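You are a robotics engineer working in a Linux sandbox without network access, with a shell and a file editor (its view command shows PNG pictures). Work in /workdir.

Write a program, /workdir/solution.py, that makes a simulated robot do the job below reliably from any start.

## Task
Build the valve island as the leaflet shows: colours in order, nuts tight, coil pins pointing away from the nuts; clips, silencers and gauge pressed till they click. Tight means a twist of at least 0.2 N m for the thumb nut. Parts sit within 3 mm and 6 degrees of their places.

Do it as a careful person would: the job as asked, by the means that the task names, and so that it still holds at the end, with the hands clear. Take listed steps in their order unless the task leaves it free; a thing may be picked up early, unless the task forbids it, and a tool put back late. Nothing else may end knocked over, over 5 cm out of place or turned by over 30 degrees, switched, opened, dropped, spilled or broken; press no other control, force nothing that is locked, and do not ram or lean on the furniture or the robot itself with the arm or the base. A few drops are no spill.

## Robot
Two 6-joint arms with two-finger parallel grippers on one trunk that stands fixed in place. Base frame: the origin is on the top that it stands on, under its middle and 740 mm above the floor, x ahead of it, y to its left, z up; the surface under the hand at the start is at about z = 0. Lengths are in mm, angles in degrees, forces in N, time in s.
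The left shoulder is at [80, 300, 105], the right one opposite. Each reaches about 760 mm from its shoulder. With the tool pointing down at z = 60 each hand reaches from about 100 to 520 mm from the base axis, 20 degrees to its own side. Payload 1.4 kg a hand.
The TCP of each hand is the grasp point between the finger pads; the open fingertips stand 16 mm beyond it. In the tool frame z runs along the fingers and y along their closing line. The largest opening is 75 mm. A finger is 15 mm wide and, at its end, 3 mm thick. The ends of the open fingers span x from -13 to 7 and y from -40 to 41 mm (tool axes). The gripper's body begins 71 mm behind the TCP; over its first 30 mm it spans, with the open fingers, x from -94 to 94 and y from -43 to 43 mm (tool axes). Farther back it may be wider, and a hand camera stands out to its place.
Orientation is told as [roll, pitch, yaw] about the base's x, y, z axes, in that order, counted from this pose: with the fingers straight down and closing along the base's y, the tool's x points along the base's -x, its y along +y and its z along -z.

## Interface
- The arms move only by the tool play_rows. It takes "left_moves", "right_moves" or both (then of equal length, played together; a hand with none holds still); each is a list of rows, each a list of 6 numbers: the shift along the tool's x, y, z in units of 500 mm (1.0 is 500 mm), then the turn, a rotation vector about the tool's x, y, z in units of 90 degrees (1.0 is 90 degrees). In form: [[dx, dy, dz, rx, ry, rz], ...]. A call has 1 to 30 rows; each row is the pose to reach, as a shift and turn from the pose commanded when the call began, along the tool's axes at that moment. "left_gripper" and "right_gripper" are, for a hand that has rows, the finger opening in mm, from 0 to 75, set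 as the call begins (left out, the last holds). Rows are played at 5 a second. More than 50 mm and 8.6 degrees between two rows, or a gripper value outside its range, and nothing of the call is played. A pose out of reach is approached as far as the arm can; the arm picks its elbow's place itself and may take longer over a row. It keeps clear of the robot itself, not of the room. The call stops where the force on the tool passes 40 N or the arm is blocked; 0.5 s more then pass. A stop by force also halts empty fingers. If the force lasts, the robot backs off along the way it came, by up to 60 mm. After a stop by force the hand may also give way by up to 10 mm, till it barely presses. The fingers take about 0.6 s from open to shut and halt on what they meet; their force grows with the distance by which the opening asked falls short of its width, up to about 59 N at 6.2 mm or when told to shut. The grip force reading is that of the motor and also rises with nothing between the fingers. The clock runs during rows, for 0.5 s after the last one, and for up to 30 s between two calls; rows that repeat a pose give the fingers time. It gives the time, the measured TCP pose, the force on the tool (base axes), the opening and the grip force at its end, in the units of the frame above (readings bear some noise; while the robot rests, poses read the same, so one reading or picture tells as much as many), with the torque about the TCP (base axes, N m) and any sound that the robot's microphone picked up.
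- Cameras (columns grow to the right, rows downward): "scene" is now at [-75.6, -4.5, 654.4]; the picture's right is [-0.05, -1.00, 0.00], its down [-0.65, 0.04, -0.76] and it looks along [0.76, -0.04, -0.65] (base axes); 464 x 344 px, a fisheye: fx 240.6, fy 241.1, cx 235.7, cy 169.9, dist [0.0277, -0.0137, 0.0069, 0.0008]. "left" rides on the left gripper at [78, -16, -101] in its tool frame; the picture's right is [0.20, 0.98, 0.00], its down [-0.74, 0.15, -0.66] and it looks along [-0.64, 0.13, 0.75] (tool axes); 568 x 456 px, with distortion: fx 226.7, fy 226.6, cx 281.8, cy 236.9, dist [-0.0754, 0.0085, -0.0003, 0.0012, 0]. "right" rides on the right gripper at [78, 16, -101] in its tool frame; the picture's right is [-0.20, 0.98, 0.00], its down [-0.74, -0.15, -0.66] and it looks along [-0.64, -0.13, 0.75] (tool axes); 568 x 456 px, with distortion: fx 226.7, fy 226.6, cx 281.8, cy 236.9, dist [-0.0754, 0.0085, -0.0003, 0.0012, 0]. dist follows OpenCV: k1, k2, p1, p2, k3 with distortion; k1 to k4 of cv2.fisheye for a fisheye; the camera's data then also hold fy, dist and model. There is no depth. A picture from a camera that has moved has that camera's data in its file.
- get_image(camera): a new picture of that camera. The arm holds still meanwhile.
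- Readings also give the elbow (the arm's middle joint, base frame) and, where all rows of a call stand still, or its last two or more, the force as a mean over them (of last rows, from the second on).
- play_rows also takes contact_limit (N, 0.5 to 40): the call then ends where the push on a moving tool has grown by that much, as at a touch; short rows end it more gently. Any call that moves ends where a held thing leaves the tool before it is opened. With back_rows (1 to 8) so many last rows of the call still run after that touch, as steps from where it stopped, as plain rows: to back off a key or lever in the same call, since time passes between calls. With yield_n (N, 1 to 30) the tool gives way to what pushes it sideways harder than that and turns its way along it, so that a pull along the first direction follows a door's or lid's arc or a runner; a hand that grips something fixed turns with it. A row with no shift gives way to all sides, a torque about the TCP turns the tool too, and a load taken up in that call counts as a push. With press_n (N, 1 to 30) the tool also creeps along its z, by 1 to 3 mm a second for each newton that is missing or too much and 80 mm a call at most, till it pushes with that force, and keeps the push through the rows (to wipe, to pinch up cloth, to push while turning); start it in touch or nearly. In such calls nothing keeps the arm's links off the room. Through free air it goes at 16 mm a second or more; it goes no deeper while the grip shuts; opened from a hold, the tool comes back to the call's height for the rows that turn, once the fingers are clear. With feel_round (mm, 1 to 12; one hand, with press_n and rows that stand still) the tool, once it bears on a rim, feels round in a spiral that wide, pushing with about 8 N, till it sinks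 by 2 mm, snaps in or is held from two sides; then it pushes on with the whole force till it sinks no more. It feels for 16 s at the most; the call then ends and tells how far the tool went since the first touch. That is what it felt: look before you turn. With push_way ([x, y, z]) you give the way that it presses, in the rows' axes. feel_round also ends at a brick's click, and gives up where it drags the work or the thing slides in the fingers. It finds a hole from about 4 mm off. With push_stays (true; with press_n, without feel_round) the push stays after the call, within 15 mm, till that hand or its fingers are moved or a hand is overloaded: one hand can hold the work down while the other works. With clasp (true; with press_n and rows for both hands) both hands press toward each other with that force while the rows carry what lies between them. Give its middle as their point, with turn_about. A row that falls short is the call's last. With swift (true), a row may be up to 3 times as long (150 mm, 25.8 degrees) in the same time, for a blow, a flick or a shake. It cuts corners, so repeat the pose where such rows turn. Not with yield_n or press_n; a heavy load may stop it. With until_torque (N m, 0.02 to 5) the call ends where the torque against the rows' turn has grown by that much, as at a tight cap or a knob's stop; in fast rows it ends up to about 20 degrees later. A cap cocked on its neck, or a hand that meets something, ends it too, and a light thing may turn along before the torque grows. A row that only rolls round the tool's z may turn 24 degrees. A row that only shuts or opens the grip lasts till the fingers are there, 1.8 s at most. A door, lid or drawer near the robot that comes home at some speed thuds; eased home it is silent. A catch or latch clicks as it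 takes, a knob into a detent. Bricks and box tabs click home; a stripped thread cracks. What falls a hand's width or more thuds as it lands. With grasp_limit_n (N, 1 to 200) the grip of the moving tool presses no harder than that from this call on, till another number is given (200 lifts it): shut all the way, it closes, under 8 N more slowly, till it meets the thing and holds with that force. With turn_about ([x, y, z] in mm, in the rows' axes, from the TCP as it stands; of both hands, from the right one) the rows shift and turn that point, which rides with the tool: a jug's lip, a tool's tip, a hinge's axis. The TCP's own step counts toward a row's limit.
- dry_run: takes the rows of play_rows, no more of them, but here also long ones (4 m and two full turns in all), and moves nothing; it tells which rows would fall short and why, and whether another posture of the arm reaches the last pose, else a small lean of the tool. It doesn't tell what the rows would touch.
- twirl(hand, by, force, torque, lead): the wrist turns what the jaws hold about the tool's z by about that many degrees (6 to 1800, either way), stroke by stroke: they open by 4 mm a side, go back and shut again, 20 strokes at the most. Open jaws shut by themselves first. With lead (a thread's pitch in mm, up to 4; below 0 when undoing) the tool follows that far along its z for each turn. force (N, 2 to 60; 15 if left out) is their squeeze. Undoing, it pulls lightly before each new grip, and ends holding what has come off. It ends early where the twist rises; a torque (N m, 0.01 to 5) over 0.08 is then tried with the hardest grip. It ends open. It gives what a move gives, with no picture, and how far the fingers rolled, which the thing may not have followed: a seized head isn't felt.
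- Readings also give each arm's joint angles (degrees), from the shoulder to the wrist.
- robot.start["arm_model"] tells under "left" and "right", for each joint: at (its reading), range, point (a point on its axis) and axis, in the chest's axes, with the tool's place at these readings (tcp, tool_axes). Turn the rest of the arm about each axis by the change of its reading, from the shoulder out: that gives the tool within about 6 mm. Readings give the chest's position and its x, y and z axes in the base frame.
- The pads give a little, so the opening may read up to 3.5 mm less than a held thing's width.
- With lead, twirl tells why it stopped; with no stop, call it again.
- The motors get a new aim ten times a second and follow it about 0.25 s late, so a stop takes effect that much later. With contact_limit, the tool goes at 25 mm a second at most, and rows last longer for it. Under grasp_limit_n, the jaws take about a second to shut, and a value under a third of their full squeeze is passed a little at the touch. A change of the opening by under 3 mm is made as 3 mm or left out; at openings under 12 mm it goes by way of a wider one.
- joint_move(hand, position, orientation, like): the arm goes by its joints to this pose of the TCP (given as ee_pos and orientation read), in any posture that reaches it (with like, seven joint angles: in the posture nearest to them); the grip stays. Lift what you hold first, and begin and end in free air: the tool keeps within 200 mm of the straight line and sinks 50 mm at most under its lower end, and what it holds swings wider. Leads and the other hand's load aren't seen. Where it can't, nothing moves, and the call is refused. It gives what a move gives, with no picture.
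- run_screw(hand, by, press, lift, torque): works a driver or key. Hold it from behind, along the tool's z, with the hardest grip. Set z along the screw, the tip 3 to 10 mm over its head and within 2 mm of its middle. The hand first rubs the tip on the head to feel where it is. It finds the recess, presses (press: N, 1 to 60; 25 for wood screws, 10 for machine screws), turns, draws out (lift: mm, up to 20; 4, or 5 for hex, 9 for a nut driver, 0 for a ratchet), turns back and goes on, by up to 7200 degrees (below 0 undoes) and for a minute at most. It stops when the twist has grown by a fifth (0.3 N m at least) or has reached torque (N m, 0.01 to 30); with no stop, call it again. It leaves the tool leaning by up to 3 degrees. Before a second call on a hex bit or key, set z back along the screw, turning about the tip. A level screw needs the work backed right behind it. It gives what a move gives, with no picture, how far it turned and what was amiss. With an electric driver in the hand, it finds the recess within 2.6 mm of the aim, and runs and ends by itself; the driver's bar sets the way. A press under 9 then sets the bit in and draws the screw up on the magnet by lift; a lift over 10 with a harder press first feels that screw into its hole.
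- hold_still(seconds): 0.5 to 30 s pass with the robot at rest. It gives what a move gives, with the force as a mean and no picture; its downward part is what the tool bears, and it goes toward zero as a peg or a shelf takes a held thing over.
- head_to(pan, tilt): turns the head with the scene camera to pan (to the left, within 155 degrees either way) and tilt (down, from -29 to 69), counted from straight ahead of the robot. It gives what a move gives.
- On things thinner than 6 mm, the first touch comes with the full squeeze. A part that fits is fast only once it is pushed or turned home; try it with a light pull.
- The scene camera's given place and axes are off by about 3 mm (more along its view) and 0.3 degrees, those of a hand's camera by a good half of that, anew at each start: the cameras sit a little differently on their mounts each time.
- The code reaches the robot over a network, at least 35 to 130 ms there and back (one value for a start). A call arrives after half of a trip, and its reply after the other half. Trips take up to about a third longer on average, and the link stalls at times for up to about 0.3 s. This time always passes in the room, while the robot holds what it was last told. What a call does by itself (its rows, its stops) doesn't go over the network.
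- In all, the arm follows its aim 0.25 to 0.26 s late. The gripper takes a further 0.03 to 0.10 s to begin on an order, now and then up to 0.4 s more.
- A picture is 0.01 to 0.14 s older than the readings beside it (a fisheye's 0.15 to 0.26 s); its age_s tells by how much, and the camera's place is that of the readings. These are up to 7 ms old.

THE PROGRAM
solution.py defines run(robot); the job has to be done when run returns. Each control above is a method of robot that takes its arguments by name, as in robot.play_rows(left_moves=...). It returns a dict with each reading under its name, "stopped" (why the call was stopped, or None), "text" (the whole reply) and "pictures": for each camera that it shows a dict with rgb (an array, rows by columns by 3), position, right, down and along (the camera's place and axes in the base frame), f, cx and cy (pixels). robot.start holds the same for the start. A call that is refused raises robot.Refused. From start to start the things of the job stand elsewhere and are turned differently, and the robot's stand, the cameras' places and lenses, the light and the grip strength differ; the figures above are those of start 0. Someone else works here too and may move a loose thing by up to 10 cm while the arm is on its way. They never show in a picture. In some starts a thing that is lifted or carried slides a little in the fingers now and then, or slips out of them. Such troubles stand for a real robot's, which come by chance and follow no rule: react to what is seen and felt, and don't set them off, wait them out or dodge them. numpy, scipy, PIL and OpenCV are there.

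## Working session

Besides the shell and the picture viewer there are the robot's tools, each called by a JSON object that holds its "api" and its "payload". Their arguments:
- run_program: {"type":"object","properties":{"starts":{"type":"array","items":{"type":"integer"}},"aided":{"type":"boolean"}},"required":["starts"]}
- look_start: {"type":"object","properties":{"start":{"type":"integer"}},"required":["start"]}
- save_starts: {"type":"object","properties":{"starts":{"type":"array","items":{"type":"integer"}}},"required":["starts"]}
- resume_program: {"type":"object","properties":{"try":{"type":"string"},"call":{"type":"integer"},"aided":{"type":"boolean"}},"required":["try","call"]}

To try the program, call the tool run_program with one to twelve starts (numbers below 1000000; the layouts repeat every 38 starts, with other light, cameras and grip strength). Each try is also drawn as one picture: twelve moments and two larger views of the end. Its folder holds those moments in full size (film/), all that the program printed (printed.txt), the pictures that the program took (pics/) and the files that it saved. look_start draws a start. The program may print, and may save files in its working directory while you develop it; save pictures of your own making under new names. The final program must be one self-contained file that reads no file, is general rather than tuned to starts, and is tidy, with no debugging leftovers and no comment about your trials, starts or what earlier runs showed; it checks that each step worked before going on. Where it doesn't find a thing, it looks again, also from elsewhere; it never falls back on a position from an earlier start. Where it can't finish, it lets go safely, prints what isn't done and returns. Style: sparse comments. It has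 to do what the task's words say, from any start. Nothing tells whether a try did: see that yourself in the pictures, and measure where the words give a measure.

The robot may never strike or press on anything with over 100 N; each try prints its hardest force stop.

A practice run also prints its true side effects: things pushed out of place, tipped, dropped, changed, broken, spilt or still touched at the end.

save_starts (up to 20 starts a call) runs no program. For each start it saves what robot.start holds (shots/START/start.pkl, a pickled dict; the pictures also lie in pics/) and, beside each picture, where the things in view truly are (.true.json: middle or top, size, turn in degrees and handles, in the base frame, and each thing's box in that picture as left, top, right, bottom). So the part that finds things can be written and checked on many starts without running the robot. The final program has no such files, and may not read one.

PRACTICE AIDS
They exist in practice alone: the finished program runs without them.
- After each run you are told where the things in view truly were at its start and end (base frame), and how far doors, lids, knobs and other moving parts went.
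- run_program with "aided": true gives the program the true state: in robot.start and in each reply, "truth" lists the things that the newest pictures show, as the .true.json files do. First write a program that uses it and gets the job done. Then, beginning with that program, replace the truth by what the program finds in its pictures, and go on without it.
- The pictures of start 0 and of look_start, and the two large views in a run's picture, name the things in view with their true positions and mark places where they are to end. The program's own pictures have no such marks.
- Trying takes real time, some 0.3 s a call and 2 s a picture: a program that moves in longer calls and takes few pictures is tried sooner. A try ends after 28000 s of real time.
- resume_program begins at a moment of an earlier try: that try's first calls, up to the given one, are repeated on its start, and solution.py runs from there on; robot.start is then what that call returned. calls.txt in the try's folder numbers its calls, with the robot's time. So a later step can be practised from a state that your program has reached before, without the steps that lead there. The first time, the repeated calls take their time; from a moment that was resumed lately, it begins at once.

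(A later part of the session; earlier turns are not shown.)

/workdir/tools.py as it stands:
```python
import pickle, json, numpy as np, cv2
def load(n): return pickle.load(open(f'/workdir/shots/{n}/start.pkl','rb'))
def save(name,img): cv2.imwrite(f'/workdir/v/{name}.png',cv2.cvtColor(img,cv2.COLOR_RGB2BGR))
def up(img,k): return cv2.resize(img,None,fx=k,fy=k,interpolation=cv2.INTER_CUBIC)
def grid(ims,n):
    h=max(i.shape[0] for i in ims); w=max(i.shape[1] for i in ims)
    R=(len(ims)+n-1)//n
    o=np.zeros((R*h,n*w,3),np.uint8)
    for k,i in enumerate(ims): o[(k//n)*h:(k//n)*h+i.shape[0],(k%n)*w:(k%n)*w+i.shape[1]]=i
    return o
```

```bash
cd /workdir; ls -R runs | head -30; python3 -c "
from tools import *
for i in range(38):
    t=json.load(open(f'shots/{i}/pics/000_scene.true.json'))
    for x in t['things']:
        if 'pilot' not in x['name'] and 'coil' not in x['name'] and 'nut' not in x['name']: print(i,x)
"
```

```text
runs:
003_start2

runs/003_start2:
pics

runs/003_start2/pics:
000_left.json
000_left.png
000_right.json
000_right.png
000_scene.json
000_scene.png
1 {'name': 'plug-in silencer', 'centre': [423.0, -358.0, 9.0], 'size': [18.0, 18.0, 47.0], 'yaw': 43.0, 'tilt': 91, 'foot_top_z': [-2.0, 20.0], 'box': [303, 77, 312, 88]}
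1 {'name': 'plug-in silencer', 'centre': [461.0, -61.0, 9.0], 'size': [18.0, 18.0, 47.0], 'yaw': 80.0, 'tilt': 91, 'foot_top_z': [-2.0, 20.0], 'box': [218, 77, 225, 90]}
2 {'name': 'plug-in silencer', 'centre': [554.0, -143.0, 9.0], 'size': [18.0, 18.0, 47.0], 'yaw': -15.0, 'tilt': 91, 'foot_top_z': [-2.0, 20.0], 'box': [288, 119, 301, 125]}
2 {'name': 'plug-in silencer', 'centre': [317.0, -247.0, 9.0], 'size': [18.0, 18.0, 47.0], 'yaw': -1.0, 'tilt': 91, 'foot_top_z': [-2.0, 20.0], 'box': [323, 175, 337, 181]}
3 {'name': 'plug-in silencer', 'centre': [324.0, -373.0, 9.0], 'size': [18.0, 18.0, 47.0], 'yaw': -77.0, 'tilt': 91, 'foot_top_z': [-2.0, 20.0], 'box': [321, 123, 331, 135]}
3 {'name': 'plug-in silencer', 'centre': [406.0, -218.0, 9.0], 'size': [18.0, 18.0, 47.0], 'yaw': 93.0, 'tilt': 91, 'foot_top_z': [-2.0, 20.0], 'box': [270, 108, 279, 119]}
4 {'name': 'plug-in silencer', 'centre': [241.0, 124.0, 9.0], 'size': [18.0, 18.0, 47.0], 'yaw': -91.0, 'tilt': 91, 'foot_top_z': [-2.0, 20.0], 'box': [217, 166, 224, 181]}
6 {'name': 'plug-in silencer', 'centre': [228.0, -217.0, 9.0], 'size': [18.0, 18.0, 47.0], 'yaw': -87.0, 'tilt': 91, 'foot_top_z': [-2.0, 20.0], 'box': [293, 129, 302, 144]}
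7 {'name': 'plug-in silencer', 'centre': [214.0, -123.0, 9.0], 'size': [18.0, 18.0, 47.0], 'yaw': -155.0, 'tilt': 91, 'foot_top_z': [-2.0, 20.0], 'box': [232, 247, 246, 260]}
8 {'name': 'plug-in silencer', 'centre': [244.0, -748.0, 9.0], 'size': [18.0, 18.0, 47.0], 'yaw': -48.0, 'tilt': 91, 'foot_top_z': [-2.0, 20.0]}
9 {'name': 'plug-in silencer', 'centre': [325.0, -548.0, 9.0], 'size': [18.0, 18.0, 47.0], 'yaw': -24.0, 'tilt': 91, 'foot_top_z': [-2.0, 20.0], 'box': [360, 202, 371, 208]}
10 {'name': 'plug-in silencer', 'centre': [511.0, -190.0, 9.0], 'size': [18.0, 18.0, 47.0], 'yaw': 54.0, 'tilt': 91, 'foot_top_z': [-2.0, 20.0], 'box': [271, 88, 280, 98]}
10 {'name': 'plug-in silencer', 'centre': [347.0, -348.0, 9.0], 'size': [18.0, 18.0, 47.0], 'yaw': 47.0, 'tilt': 91, 'foot_top_z': [-2.0, 20.0], 'box': [325, 122, 333, 134]}
11 {'name': 'plug-in silencer', 'centre': [196.0, -387.0, 9.0], 'size': [18.0, 18.0, 47.0], 'yaw': 135.0, 'tilt': 91, 'foot_top_z': [-2.0, 20.0], 'box': [262, 204, 277, 210]}
13 {'name': 'plug-in silencer', 'centre': [397.0, -581.0, 9.0], 'size': [18.0, 18.0, 47.0], 'yaw': -146.0, 'tilt': 91, 'foot_top_z': [-2.0, 20.0]}
14 {'name': 'plug-in silencer', 'centre': [284.0, -231.0, 9.0], 'size': [18.0, 18.0, 47.0], 'yaw': -78.0, 'tilt': 91, 'foot_top_z': [-2.0, 20.0], 'box': [339, 177, 347, 192]}
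14 {'name': 'plug-in silencer', 'centre': [389.0, -159.0, 9.0], 'size': [18.0, 18.0, 47.0], 'yaw': -126.0, 'tilt': 91, 'foot_top_z': [-2.0, 20.0], 'box': [316, 146, 326, 158]}
15 {'name': 'plug-in silencer', 'centre': [478.0, -131.0, 9.0], 'size': [18.0, 18.0, 47.0], 'yaw': -134.0, 'tilt': 91, 'foot_top_z': [-2.0, 20.0], 'box': [217, 129, 224, 139]}
16 {'name': 'plug-in silencer', 'centre': [235.0, -136.0, 9.0], 'size': [18.0, 18.0, 47.0], 'yaw': -119.0, 'tilt': 91, 'foot_top_z': [-2.0, 20.0], 'box': [289, 195, 298, 209]}
16 {'name': 'plug-in silencer', 'centre': [386.0, -71.0, 9.0], 'size': [18.0, 18.0, 47.0], 'yaw': 81.0, 'tilt': 91, 'foot_top_z': [-2.0, 20.0], 'box': [270, 152, 275, 165]}
17 {'name': 'plug-in silencer', 'centre': [257.0, -6.0, 9.0], 'size': [18.0, 18.0, 47.0], 'yaw': 73.0, 'tilt': 91, 'foot_top_z': [-2.0, 20.0], 'box': [257, 220, 265, 235]}
19 {'name': 'plug-in silencer', 'centre': [304.0, -519.0, 9.0], 'size': [18.0, 18.0, 47.0], 'yaw': -108.0, 'tilt': 91, 'foot_top_z': [-2.0, 20.0], 'box': [315, 129, 322, 141]}
21 {'name': 'plug-in silencer', 'centre': [442.0, -57.0, 9.0], 'size': [18.0, 18.0, 47.0], 'yaw': 126.0, 'tilt': 91, 'foot_top_z': [-2.0, 20.0], 'box': [247, 160, 257, 170]}
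22 {'name': 'plug-in silencer', 'centre': [446.0, 217.0, 9.0], 'size': [18.0, 18.0, 47.0], 'yaw': -130.0, 'tilt': 91, 'foot_top_z': [-2.0, 20.0], 'box': [292, 80, 305, 87]}
24 {'name': 'plug-in silencer', 'centre': [448.0, -134.0, 9.0], 'size': [18.0, 18.0, 47.0], 'yaw': -64.0, 'tilt': 91, 'foot_top_z': [-2.0, 20.0], 'box': [266, 153, 276, 164]}
25 {'name': 'plug-in silencer', 'centre': [266.0, -314.0, 9.0], 'size': [18.0, 18.0, 47.0], 'yaw': 159.0, 'tilt': 91, 'foot_top_z': [-2.0, 20.0], 'box': [323, 205, 338, 212]}
25 {'name': 'plug-in silencer', 'centre': [460.0, -200.0, 9.0], 'size': [18.0, 18.0, 47.0], 'yaw': -11.0, 'tilt': 91, 'foot_top_z': [-2.0, 20.0], 'box': [280, 160, 293, 166]}
25 {'name': 'pressure gauge', 'centre': [509.0, -313.0, 21.0], 'size': [42.0, 42.0, 43.0], 'yaw': 87.0, 'tilt': 90, 'foot_top_z': [-8.0, 50.0]}
26 {'name': 'plug-in silencer', 'centre': [480.0, -196.0, 9.0], 'size': [18.0, 18.0, 47.0], 'yaw': 85.0, 'tilt': 91, 'foot_top_z': [-2.0, 20.0], 'box': [177, 164, 185, 174]}
26 {'name': 'plug-in silencer', 'centre': [481.0, -677.0, 9.0], 'size': [18.0, 18.0, 47.0], 'yaw': -40.0, 'tilt': 91, 'foot_top_z': [-2.0, 20.0]}
26 {'name': 'pressure gauge', 'centre': [541.0, -543.0, 22.0], 'size': [42.0, 42.0, 43.0], 'yaw': 0.0, 'tilt': 0, 'foot_top_z': [0.0, 43.0]}
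26 {'name': 'island manifold', 'centre': [342.0, -246.0, 39.0], 'size': [311.0, 101.0, 77.0], 'yaw': -90.0, 'tilt': 0, 'foot_top_z': [0.0, 77.0], 'box': [163, 156, 256, 222]}
27 {'name': 'plug-in silencer', 'centre': [446.0, -135.0, 9.0], 'size': [18.0, 18.0, 47.0], 'yaw': 121.0, 'tilt': 91, 'foot_top_z': [-2.0, 20.0], 'box': [192, 148, 204, 156]}
27 {'name': 'plug-in silencer', 'centre': [357.0, -452.0, 9.0], 'size': [18.0, 18.0, 47.0], 'yaw': 44.0, 'tilt': 91, 'foot_top_z': [-2.0, 20.0], 'box': [287, 136, 293, 147]}
28 {'name': 'plug-in silencer', 'centre': [645.0, -497.0, 9.0], 'size': [18.0, 18.0, 47.0], 'yaw': 129.0, 'tilt': 91, 'foot_top_z': [-2.0, 20.0]}
29 {'name': 'plug-in silencer', 'centre': [477.0, -203.0, 9.0], 'size': [18.0, 18.0, 47.0], 'yaw': -3.0, 'tilt': 91, 'foot_top_z': [-2.0, 20.0], 'box': [189, 176, 203, 184]}
29 {'name': 'plug-in silencer', 'centre': [255.0, -245.0, 9.0], 'size': [18.0, 18.0, 47.0], 'yaw': 141.0, 'tilt': 91, 'foot_top_z': [-2.0, 20.0], 'box': [229, 219, 245, 224]}
29 {'name': 'pressure gauge', 'centre': [206.0, -584.0, 22.0], 'size': [42.0, 42.0, 43.0], 'yaw': 125.0, 'tilt': 0, 'foot_top_z': [0.0, 43.0]}
32 {'name': 'plug-in silencer', 'centre': [427.0, -398.0, 9.0], 'size': [18.0, 18.0, 47.0], 'yaw': 116.0, 'tilt': 91, 'foot_top_z': [-2.0, 20.0], 'box': [197, 84, 210, 90]}
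33 {'name': 'plug-in silencer', 'centre': [496.0, -488.0, 9.0], 'size': [18.0, 18.0, 47.0], 'yaw': -24.0, 'tilt': 91, 'foot_top_z': [-4.0, 22.0]}
35 {'name': 'plug-in silencer', 'centre': [485.0, -128.0, 9.0], 'size': [18.0, 18.0, 47.0], 'yaw': 74.0, 'tilt': 91, 'foot_top_z': [-2.0, 20.0], 'box': [252, 161, 257, 171]}
35 {'name': 'plug-in silencer', 'centre': [395.0, -413.0, 9.0], 'size': [18.0, 18.0, 47.0], 'yaw': 61.0, 'tilt': 91, 'foot_top_z': [-2.0, 20.0], 'box': [334, 175, 339, 186]}
36 {'name': 'plug-in silencer', 'centre': [249.0, -601.0, 9.0], 'size': [18.0, 18.0, 47.0], 'yaw': -85.0, 'tilt': 91, 'foot_top_z': [-2.0, 20.0]}
```

View /workdir/runs/003_start2/pics/000_right.png

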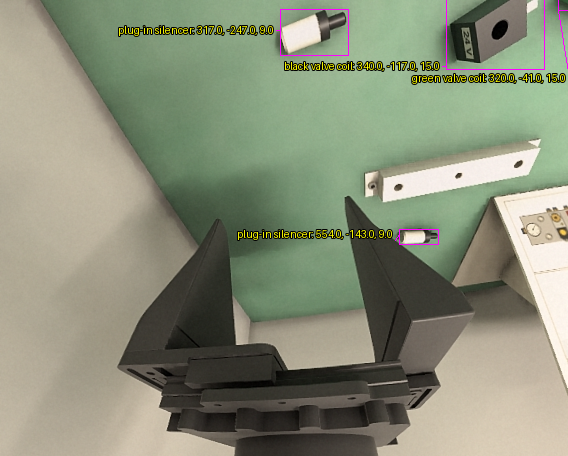

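View /workdir/runs/003_start2/pics/000_left.png

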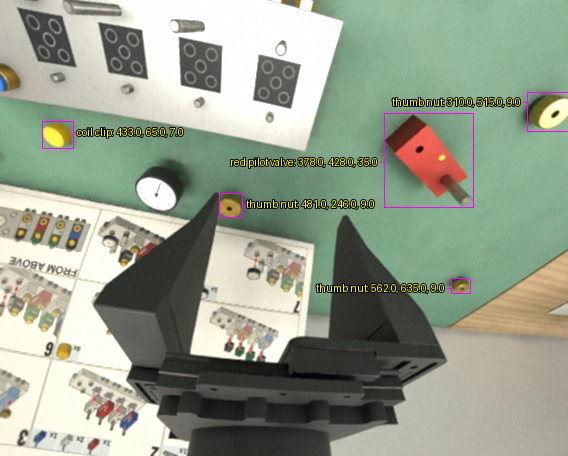

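```bash
cd /workdir; cat > lib0.py <<'E'
import numpy as np, cv2, time, pickle, os
from scipy.spatial.transform import Rotation as Rot
R0 = np.diag([-1., 1., -1.])
def rot_of(o): return Rot.from_euler('xyz', o, degrees=True).as_matrix() @ R0
def ori_of(R): return Rot.from_matrix(R @ R0).as_euler('xyz', degrees=True)
class X:
    def __init__(s, robot):
        s.r = robot; s.last = dict(robot.start); s.log=[]
    def note(s, out, tag=''):
        s.last.update({k:v for k,v in out.items()})
        s.log.append((tag,out))
        return out
    def pose(s, h): return np.array(s.last[h+'_ee_pos'], float), rot_of(s.last[h+'_orientation'])
    def rows(s, h, p, R, step=40., astep=7., hold=0):
        p0, Rc = s.pose(h)
        d = Rc.T @ (np.array(p, float)-p0); w = Rot.from_matrix(Rc.T @ R).as_rotvec(degrees=True)
        n = int(max(1, np.ceil(np.linalg.norm(d)/step), np.ceil(np.linalg.norm(w)/astep)))
        n = min(n,30)
        rows = [list(d*k/n/500)+list(w*k/n/90) for k in range(1, n+1)]
        return rows + [rows[-1]]*hold
    def go(s, h, p, o, grip=None, step=40., hold=0, **kw):
        a = {h+'_moves': s.rows(h, p, rot_of(o), step, hold=hold)}
        if grip is not None: a[h+'_gripper'] = grip
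        out = s.note(s.r.play_rows(**a, **kw), 'go')
        print('go', h, p, o, '->', out[h+'_ee_pos'], out[h+'_orientation'], out[h+'_force'], out[h+'_width'], out['stopped'], 't', out['time'], list(out['pictures']))
        return out
    def pic(s, c, tag=''):
        return s.note(s.r.get_image(camera=c), 'pic '+tag)
    def dump(s): pickle.dump(s.log, open('log.pkl','wb'))
E
cat > e1.py <<'E'
def run(robot):
    x = X(robot)
    print(os.getcwd(), os.listdir('.'))
    print([a for a in dir(robot) if not a.startswith('_')])
    o=x.go('left',[300,150,200],[0,0,0]); print(o['text']); print(o.keys())
    o=x.pic('left'); print(o['text']); print(o.keys())
    x.go('left',[380,130,250],[0,-30,0]); x.pic('left')
    x.go('left',[440,130,200],[0,-30,0]); x.pic('left')
    x.go('left',[450,30,160],[0,-30,0]); x.pic('left')
    x.go('left',[450,200,160],[0,-30,0]); x.pic('left')
    x.go('left',[330,150,130],[0,0,0]); x.pic('left')
    x.go('left',[330,50,120],[0,20,0]); x.pic('left')
    x.go('left',[330,200,120],[0,20,0]); x.pic('left')
    o=x.note(robot.head_to(pan=10,tilt=35)); print(o['text']); x.pic('scene')
    x.dump()
E
cat lib0.py e1.py > solution.py
```

```text
(no output)
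```

{"api": "run_program", "payload": {"starts": [2], "aided": true}}

```text
start 2: the program ran to its end; ended at 13 s after 18 calls; force stops 0; side effects: none; picture: runs/004_start2/film.png
truly, at the start (base frame, mm): blue pilot valve middle [141.0, 606.0, 35.0], turned -52.0 degrees; black valve coil middle [230.0, 98.0, 15.0], turned 82.0 degrees; silver pilot valve middle [178.0, 220.0, 35.0], turned 31.0 degrees; green valve coil middle [320.0, -41.0, 15.0], turned 155.0 degrees; red pilot valve middle [378.0, 428.0, 35.0], turned 65.0 degrees; green valve coil middle [239.0, -69.0, 15.0], turned -112.0 degrees; silver pilot valve middle [82.0, 425.0, 35.0], turned -7.0 degrees; black valve coil middle [340.0, -117.0, 15.0], turned 111.0 degrees; coil clip middle [151.0, -80.0, 7.0], turned 46.0 degrees; thumb nut middle [310.0, 515.0, 9.0], turned -162.0 degrees; coil clip middle [133.0, -138.0, 7.0], turned 131.0 degrees; thumb nut middle [481.0, 246.0, 9.0], turned 85.0 degrees; thumb nut middle [562.0, 635.0, 9.0], turned 11.0 degrees; coil clip middle [433.0, 65.0, 7.0], turned 167.0 degrees; plug-in silencer middle [554.0, -143.0, 9.0], turned -15.0 degrees; plug-in silencer middle [317.0, -247.0, 9.0], turned -1.0 degrees
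truly, at the end (base frame, mm): blue pilot valve middle [141.0, 606.0, 35.0], turned -52.0 degrees; black valve coil middle [230.0, 98.0, 15.0], turned 82.0 degrees; silver pilot valve middle [178.0, 220.0, 35.0], turned 31.0 degrees; green valve coil middle [320.0, -41.0, 15.0], turned 155.0 degrees; red pilot valve middle [378.0, 428.0, 35.0], turned 65.0 degrees; green valve coil middle [239.0, -69.0, 15.0], turned -112.0 degrees; silver pilot valve middle [82.0, 425.0, 35.0], turned -7.0 degrees; black valve coil middle [340.0, -117.0, 15.0], turned 111.0 degrees; thumb nut middle [242.0, 396.0, 9.0], turned 79.0 degrees; coil clip middle [151.0, -80.0, 7.0], turned 46.0 degrees; thumb nut middle [310.0, 515.0, 9.0], turned -162.0 degrees; coil clip middle [133.0, -138.0, 7.0], turned 131.0 degrees; thumb nut middle [481.0, 246.0, 9.0], turned 85.0 degrees; coil clip middle [281.0, -128.0, 7.0], turned 53.0 degrees; thumb nut middle [562.0, 635.0, 9.0], turned 11.0 degrees; coil clip middle [433.0, 65.0, 7.0], turned 167.0 degrees
 -0.1, -0.5]
right_force: [-0.1, 0.3, -0.1]
right_wrist_torque: [-0.01, -0.02, 0.0]
right_width: 74.9
right_gripper_force: 0.0
right_joint angles: [0.6, 25.2, 0.0, 72.4, 82.2, 88.8, 1.0]
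right_elbow: [192.0, -298.9, 344.0]
left joints allow a turn about the tool's z of: [140.0, -100.0]
chest position: [-0.1, -0.2, 104.8]
chest axes: [[1.0, 0.0, 0.0], [0.0, 1.0, 0.0], [0.0, 0.0, 1.0]]
head pan, tilt: [6.0, 56.7]
dict_keys(['stopped', 'text', 'time', 'left_ee_pos', 'left_orientation', 'left_force', 'left_wrist_torque', 'left_width', 'left_gripper_force', 'left_joint angles', 'left_elbow', 'left hand out of reach, approached as far as the arm can', 'right_ee_pos', 'right_orientation', 'right_force', 'right_wrist_torque', 'right_width', 'right_gripper_force', 'right_joint angles', 'right_elbow', "left joints allow a turn about the tool's z of", 'chest position', 'chest axes', 'head pan, tilt', 'truth', 'pictures'])
taken
dict_keys(['stopped', 'text', 'taken', 'truth', 'pictures'])
go left [380, 130, 250] [0, -30, 0] -> [366.5, 133.3, 237.4] [2.1, -25.4, -1.7] [0.6, 0.8, -3.8] 74.9 None t 3.1 []
go left [440, 130, 200] [0, -30, 0] -> [441.3, 133.3, 227.8] [-1.0, -34.0, 3.1] [0.0, -0.8, 2.2] 74.9 None t 4.4 []
go left [450, 30, 160] [0, -30, 0] -> [451.3, 33.3, 153.6] [0.2, -28.8, -2.1] [-10.2, 8.2, -8.6] 74.9 None t 5.9 []
go left [450, 200, 160] [0, -30, 0] -> [448.5, 197.1, 152.3] [1.1, -30.0, 2.6] [8.7, -3.1, 5.4] 74.9 None t 7.6 []
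go left [330, 150, 130] [0, 0, 0] -> [340.0, 157.1, 135.7] [-0.8, -4.3, -2.5] [-3.9, 3.4, -1.3] 74.9 None t 9.3 []
go left [330, 50, 120] [0, 20, 0] -> [331.4, 112.1, 124.4] [-0.7, 6.6, -1.9] [-9.4, 6.4, -5.3] 74.9 None t 10.4 []
go left [330, 200, 120] [0, 20, 0] -> [330.8, 115.7, 126.4] [-1.1, 7.7, -0.6] [0.7, -0.7, 1.7] 74.9 None t 11.3 []
time: 12.8
left_ee_pos: [330.8, 115.8, 126.4]
left_orientation: [-1.1, 7.7, -0.6]
left_force: [-0.2, -1.9, 0.1]
left_wrist_torque: [0.05, -0.15, 0.05]
left_width: 74.9
left_gripper_force: 0.1
left_joint angles: [28.3, 26.8, 0.0, 72.8, 86.7, 85.4, 27.6]
left_elbow: [182.2, 234.0, 341.1]
right_ee_pos: [399.7, -292.2, 130.5]
right_orientation: [1.2, -0.1, -0.5]
right_force: [-0.2, -0.2, -0.3]
right_wrist_torque: [0.01, 0.04, 0.03]
right_width: 74.9
right_gripper_force: 0.0
right_joint angles: [0.6, 25.2, 0.0, 72.4, 82.2, 88.8, 1.0]
right_elbow: [192.0, -298.9, 344.0]
chest position: [-0.1, -0.2, 104.8]
chest axes: [[1.0, 0.0, 0.0], [0.0, 1.0, 0.0], [0.0, 0.0, 1.0]]
head pan, tilt: [10.1, 35.0]
```

```bash
cd /workdir; ls runs/004_start2 runs/004_start2/*/; head -40 runs/004_start2/printed.txt; cat runs/004_start2/calls.txt | cut -c1-200; python3 -c "
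from tools import *
import glob
f=sorted(glob.glob('runs/004_start2/pics/*left.png'))
print(f)
ims=[cv2.imread(x)[::-1,::-1,::-1] for x in f[1:]]
save('a',grid(ims,3))
"
```

```text
runs/004_start2:
calls.txt
film
film.png
log.pkl
pics
printed.txt
solution.py

runs/004_start2/film/:
00_0s.png
01_0s.png
02_6s.png
03_6s.png
04_6s.png
05_11s.png
06_11s.png
07_13s.png
08_13s.png
09_13s.png
10_13s.png
11_13s.png

runs/004_start2/pics/:
000_left.json
000_left.png
000_right.json
000_right.png
000_scene.json
000_scene.png
002_left.json
002_left.png
004_left.json
004_left.png
006_left.json
006_left.png
009_left.json
009_left.png
011_left.json
011_left.png
013_left.json
013_left.png
015_left.json
015_left.png
018_left.json
018_left.png
020_scene.json
020_scene.png
/workdir/runs/004_start2 ['.link', 'solution.py', 'printed.txt', 'pics']
['Refused', 'start']
go left [300, 150, 200] [0, 0, 0] -> [344.7, 200.7, 167.8] [-1.4, -0.5, -0.9] [9.1, -1.4, 4.5] 74.9 None t 1.4 []
time: 1.4
left_ee_pos: [344.7, 200.7, 167.8]
left_orientation: [-1.4, -0.5, -0.9]
left_force: [9.1, -1.4, 4.5]
left_wrist_torque: [-0.13, -0.08, -0.06]
left_width: 74.9
left_gripper_force: 0.1
left_joint angles: [16.3, 16.0, 0.0, 76.5, 86.7, 88.8, 15.4]
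left_elbow: [149.1, 273.8, 359.0]
left hand out of reach, approached as far as the arm can: row 4 (row 4: joint 4 at its end (1 is at the shoulder); short by 34.0 mm and 0.0 degrees)
right_ee_pos: [399.7, -292.2, 130.5]
right_orientation: [1.2, -0.1, -0.5]
right_force: [-0.1, 0.3, -0.1]
right_wrist_torque: [-0.01, -0.02, 0.0]
right_width: 74.9
right_gripper_force: 0.0
right_joint angles: [0.6, 25.2, 0.0, 72.4, 82.2, 88.8, 1.0]
right_elbow: [192.0, -298.9, 344.0]
left joints allow a turn about the tool's z of: [140.0, -100.0]
chest position: [-0.1, -0.2, 104.8]
chest axes: [[1.0, 0.0, 0.0], [0.0, 1.0, 0.0], [0.0, 0.0, 1.0]]
head pan, tilt: [6.0, 56.7]
dict_keys(['stopped', 'text', 'time', 'left_ee_pos', 'left_orientation', 'left_force', 'left_wrist_torque', 'left_width', 'left_gripper_force', 'left_joint angles', 'left_elbow', 'left hand out of reach, approached as far as the arm can', 'right_ee_pos', 'right_orientation', 'right_force', 'right_wrist_torque', 'right_width', 'right_gripper_force', 'right_joint angles', 'right_elbow', "left joints allow a turn about the tool's z of", 'chest position', 'chest axes', 'head pan, tilt', 'truth', 'pictures'])
taken
dict_keys(['stopped', 'text', 'taken', 'truth', 'pictures'])
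go left [380, 130, 250] [0, -30, 0] -> [366.5, 133.3, 237.4] [2.1, -25.4, -1.7] [0.6, 0.8, -3.8] 74.9 None t 3.1 []
go left [440, 130, 200] [0, -30, 0] -> [441.3, 133.3, 227.8] [-1.0, -34.0, 3.1] [0.0, -0.8, 2.2] 74.9 None t 4.4 []
go left [450, 30, 160] [0, -30, 0] -> [451.3, 33.3, 153.6] [0.2, -28.8, -2.1] [-10.2, 8.2, -8.6] 74.9 None t 5.9 []
go left [450, 200, 160] [0, -30, 0] -> [448.5, 197.1, 152.3] [1.1, -30.0, 2.6] [8.7, -3.1, 5.4] 74.9 None t 7.6 []
go left [330, 150, 130] [0, 0, 0] -> [340.0, 157.1, 135.7] [-0.8, -4.3, -2.5] [-3.9, 3.4, -1.3] 74.9 None t 9.3 []
go left [330, 50, 120] [0, 20, 0] -> [331.4, 112.1, 124.4] [-0.7, 6.6, -1.9] [-9.4, 6.4, -5.3] 74.9 None t 10.4 []
go left [330, 200, 120] [0, 20, 0] -> [330.8, 115.7, 126.4] [-1.1, 7.7, -0.6] [0.7, -0.7, 1.7] 74.9 None t 11.3 []
time: 12.8
left_ee_pos: [330.8, 115.8, 126.4]
left_orientation: [-1.1, 7.7, -0.6]
left_force: [-0.2, -1.9, 0.1]
left_wrist_torque: [0.05, -0.15, 0.05]
1 1.4 s play_rows
2 1.5 s get_image
3 3.1 s play_rows
4 3.2 s get_image
5 4.4 s play_rows
6 4.5 s get_image
7 5.9 s play_rows
8 6.0 s get_image
9 7.6 s play_rows
10 7.7 s get_image
11 9.3 s play_rows
12 9.4 s get_image
13 10.4 s play_rows
14 10.5 s get_image
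15 11.3 s play_rows
16 11.4 s get_image
17 12.8 s head_to
18 12.9 s get_image
['runs/004_start2/pics/000_left.png', 'runs/004_start2/pics/002_left.png', 'runs/004_start2/pics/004_left.png', 'runs/004_start2/pics/006_left.png', 'runs/004_start2/pics/009_left.png', 'runs/004_start2/pics/011_left.png', 'runs/004_start2/pics/013_left.png', 'runs/004_start2/pics/015_left.png', 'runs/004_start2/pics/018_left.png']
```

View /workdir/v/a.png

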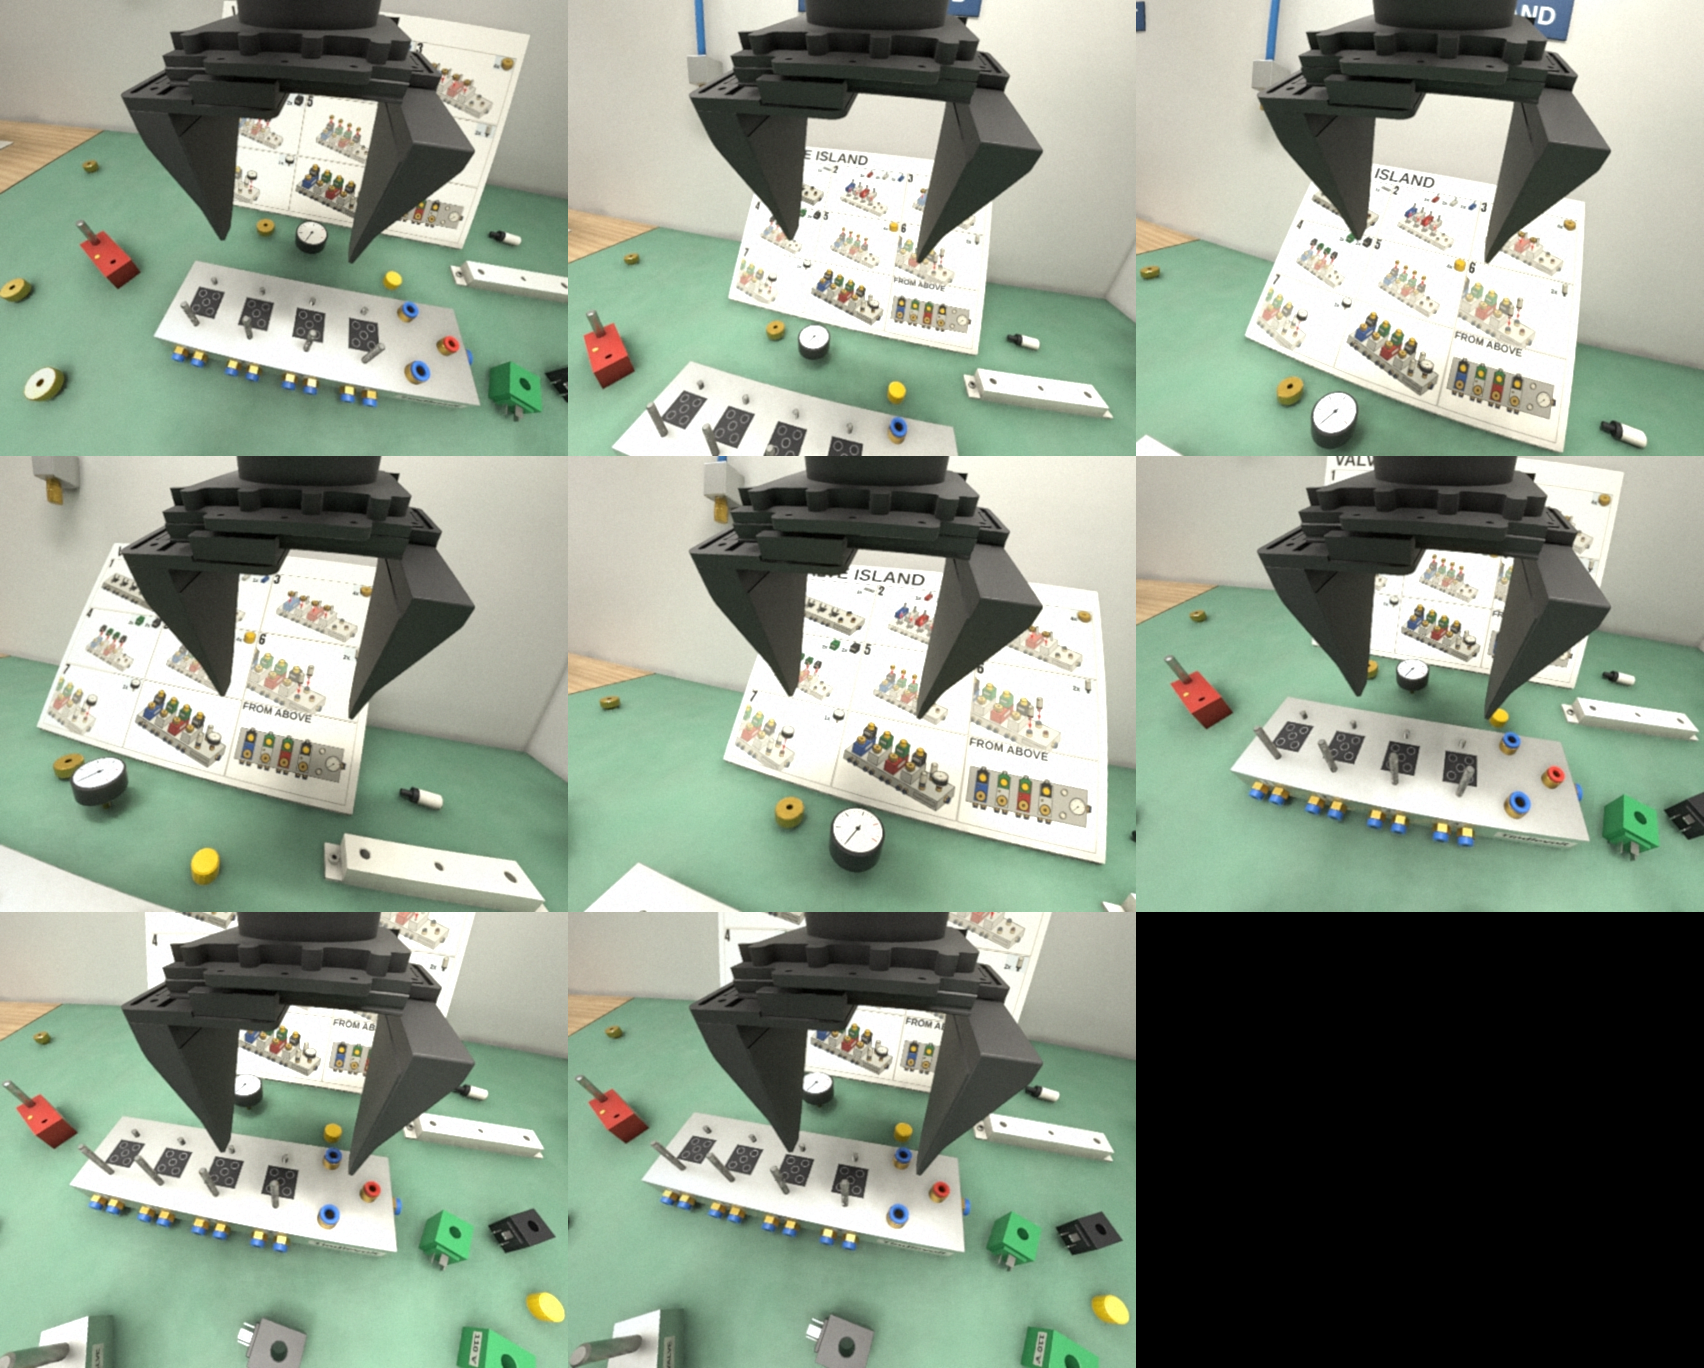

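View /workdir/runs/004_start2/film.png

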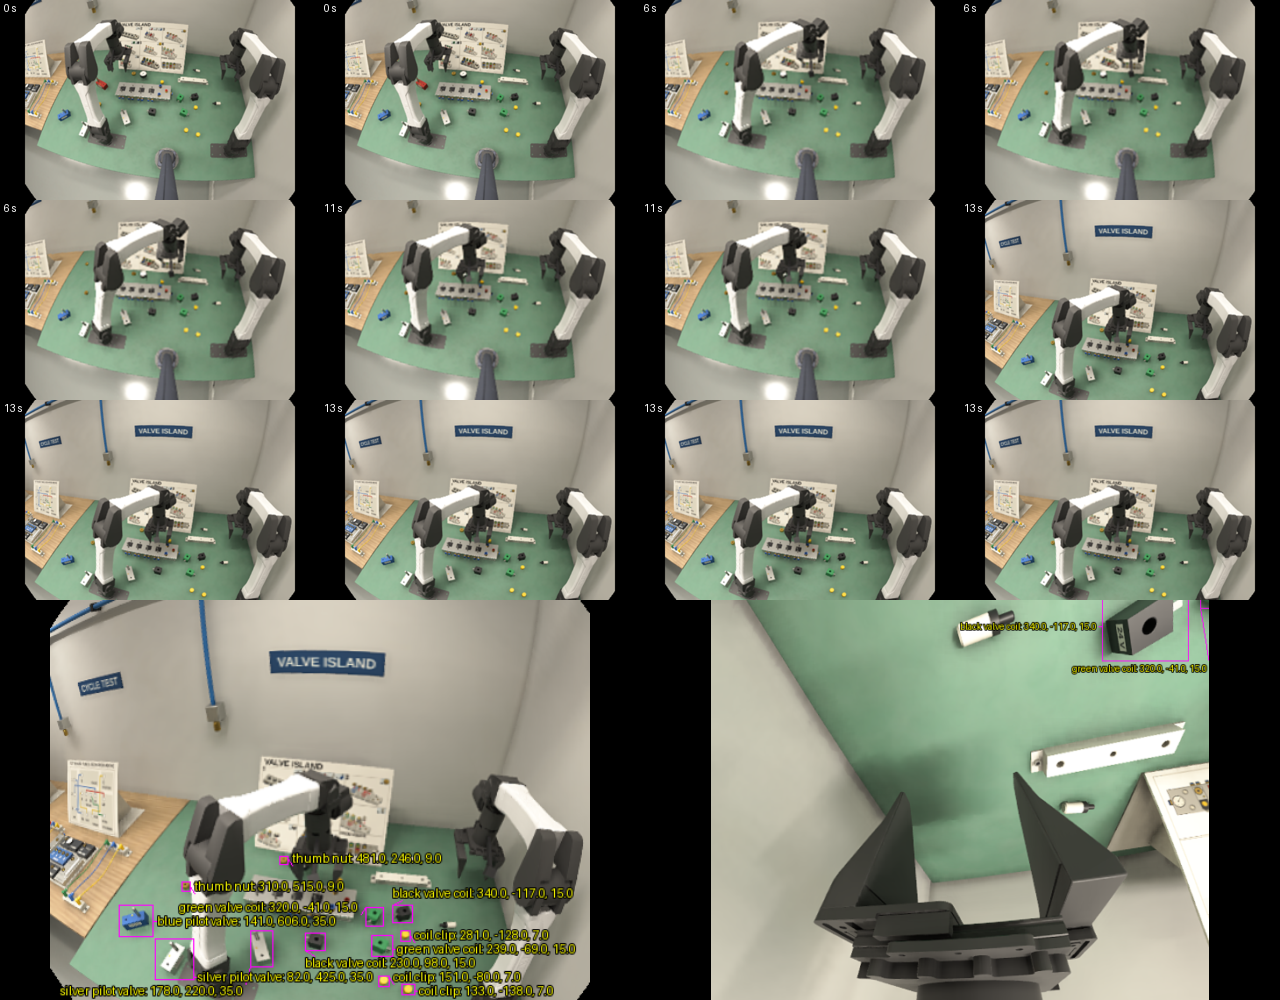

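```bash
cd /workdir; python3 -c "
from tools import *
a=cv2.imread('runs/004_start2/pics/011_left.png')[::-1,::-1,::-1]
b=cv2.imread('runs/004_start2/pics/006_left.png')[::-1,::-1,::-1]
save('a',grid([up(np.ascontiguousarray(a[200:420,260:550]),4),up(np.ascontiguousarray(b[170:390,100:390]),4)],1))
ims=[]
for i in range(38):
    s=load(i); im=s['pictures']['scene']['rgb']
    g=im.astype(int); m=((g.min(2)>170)).astype(np.uint8)
    ims.append(im)
save('b',grid([up(ims[i][0:200,100:330],2) for i in [1,3,4,5,6,8,9,10,12,14,16,17]],4))
"
```

```text
(no output)
```

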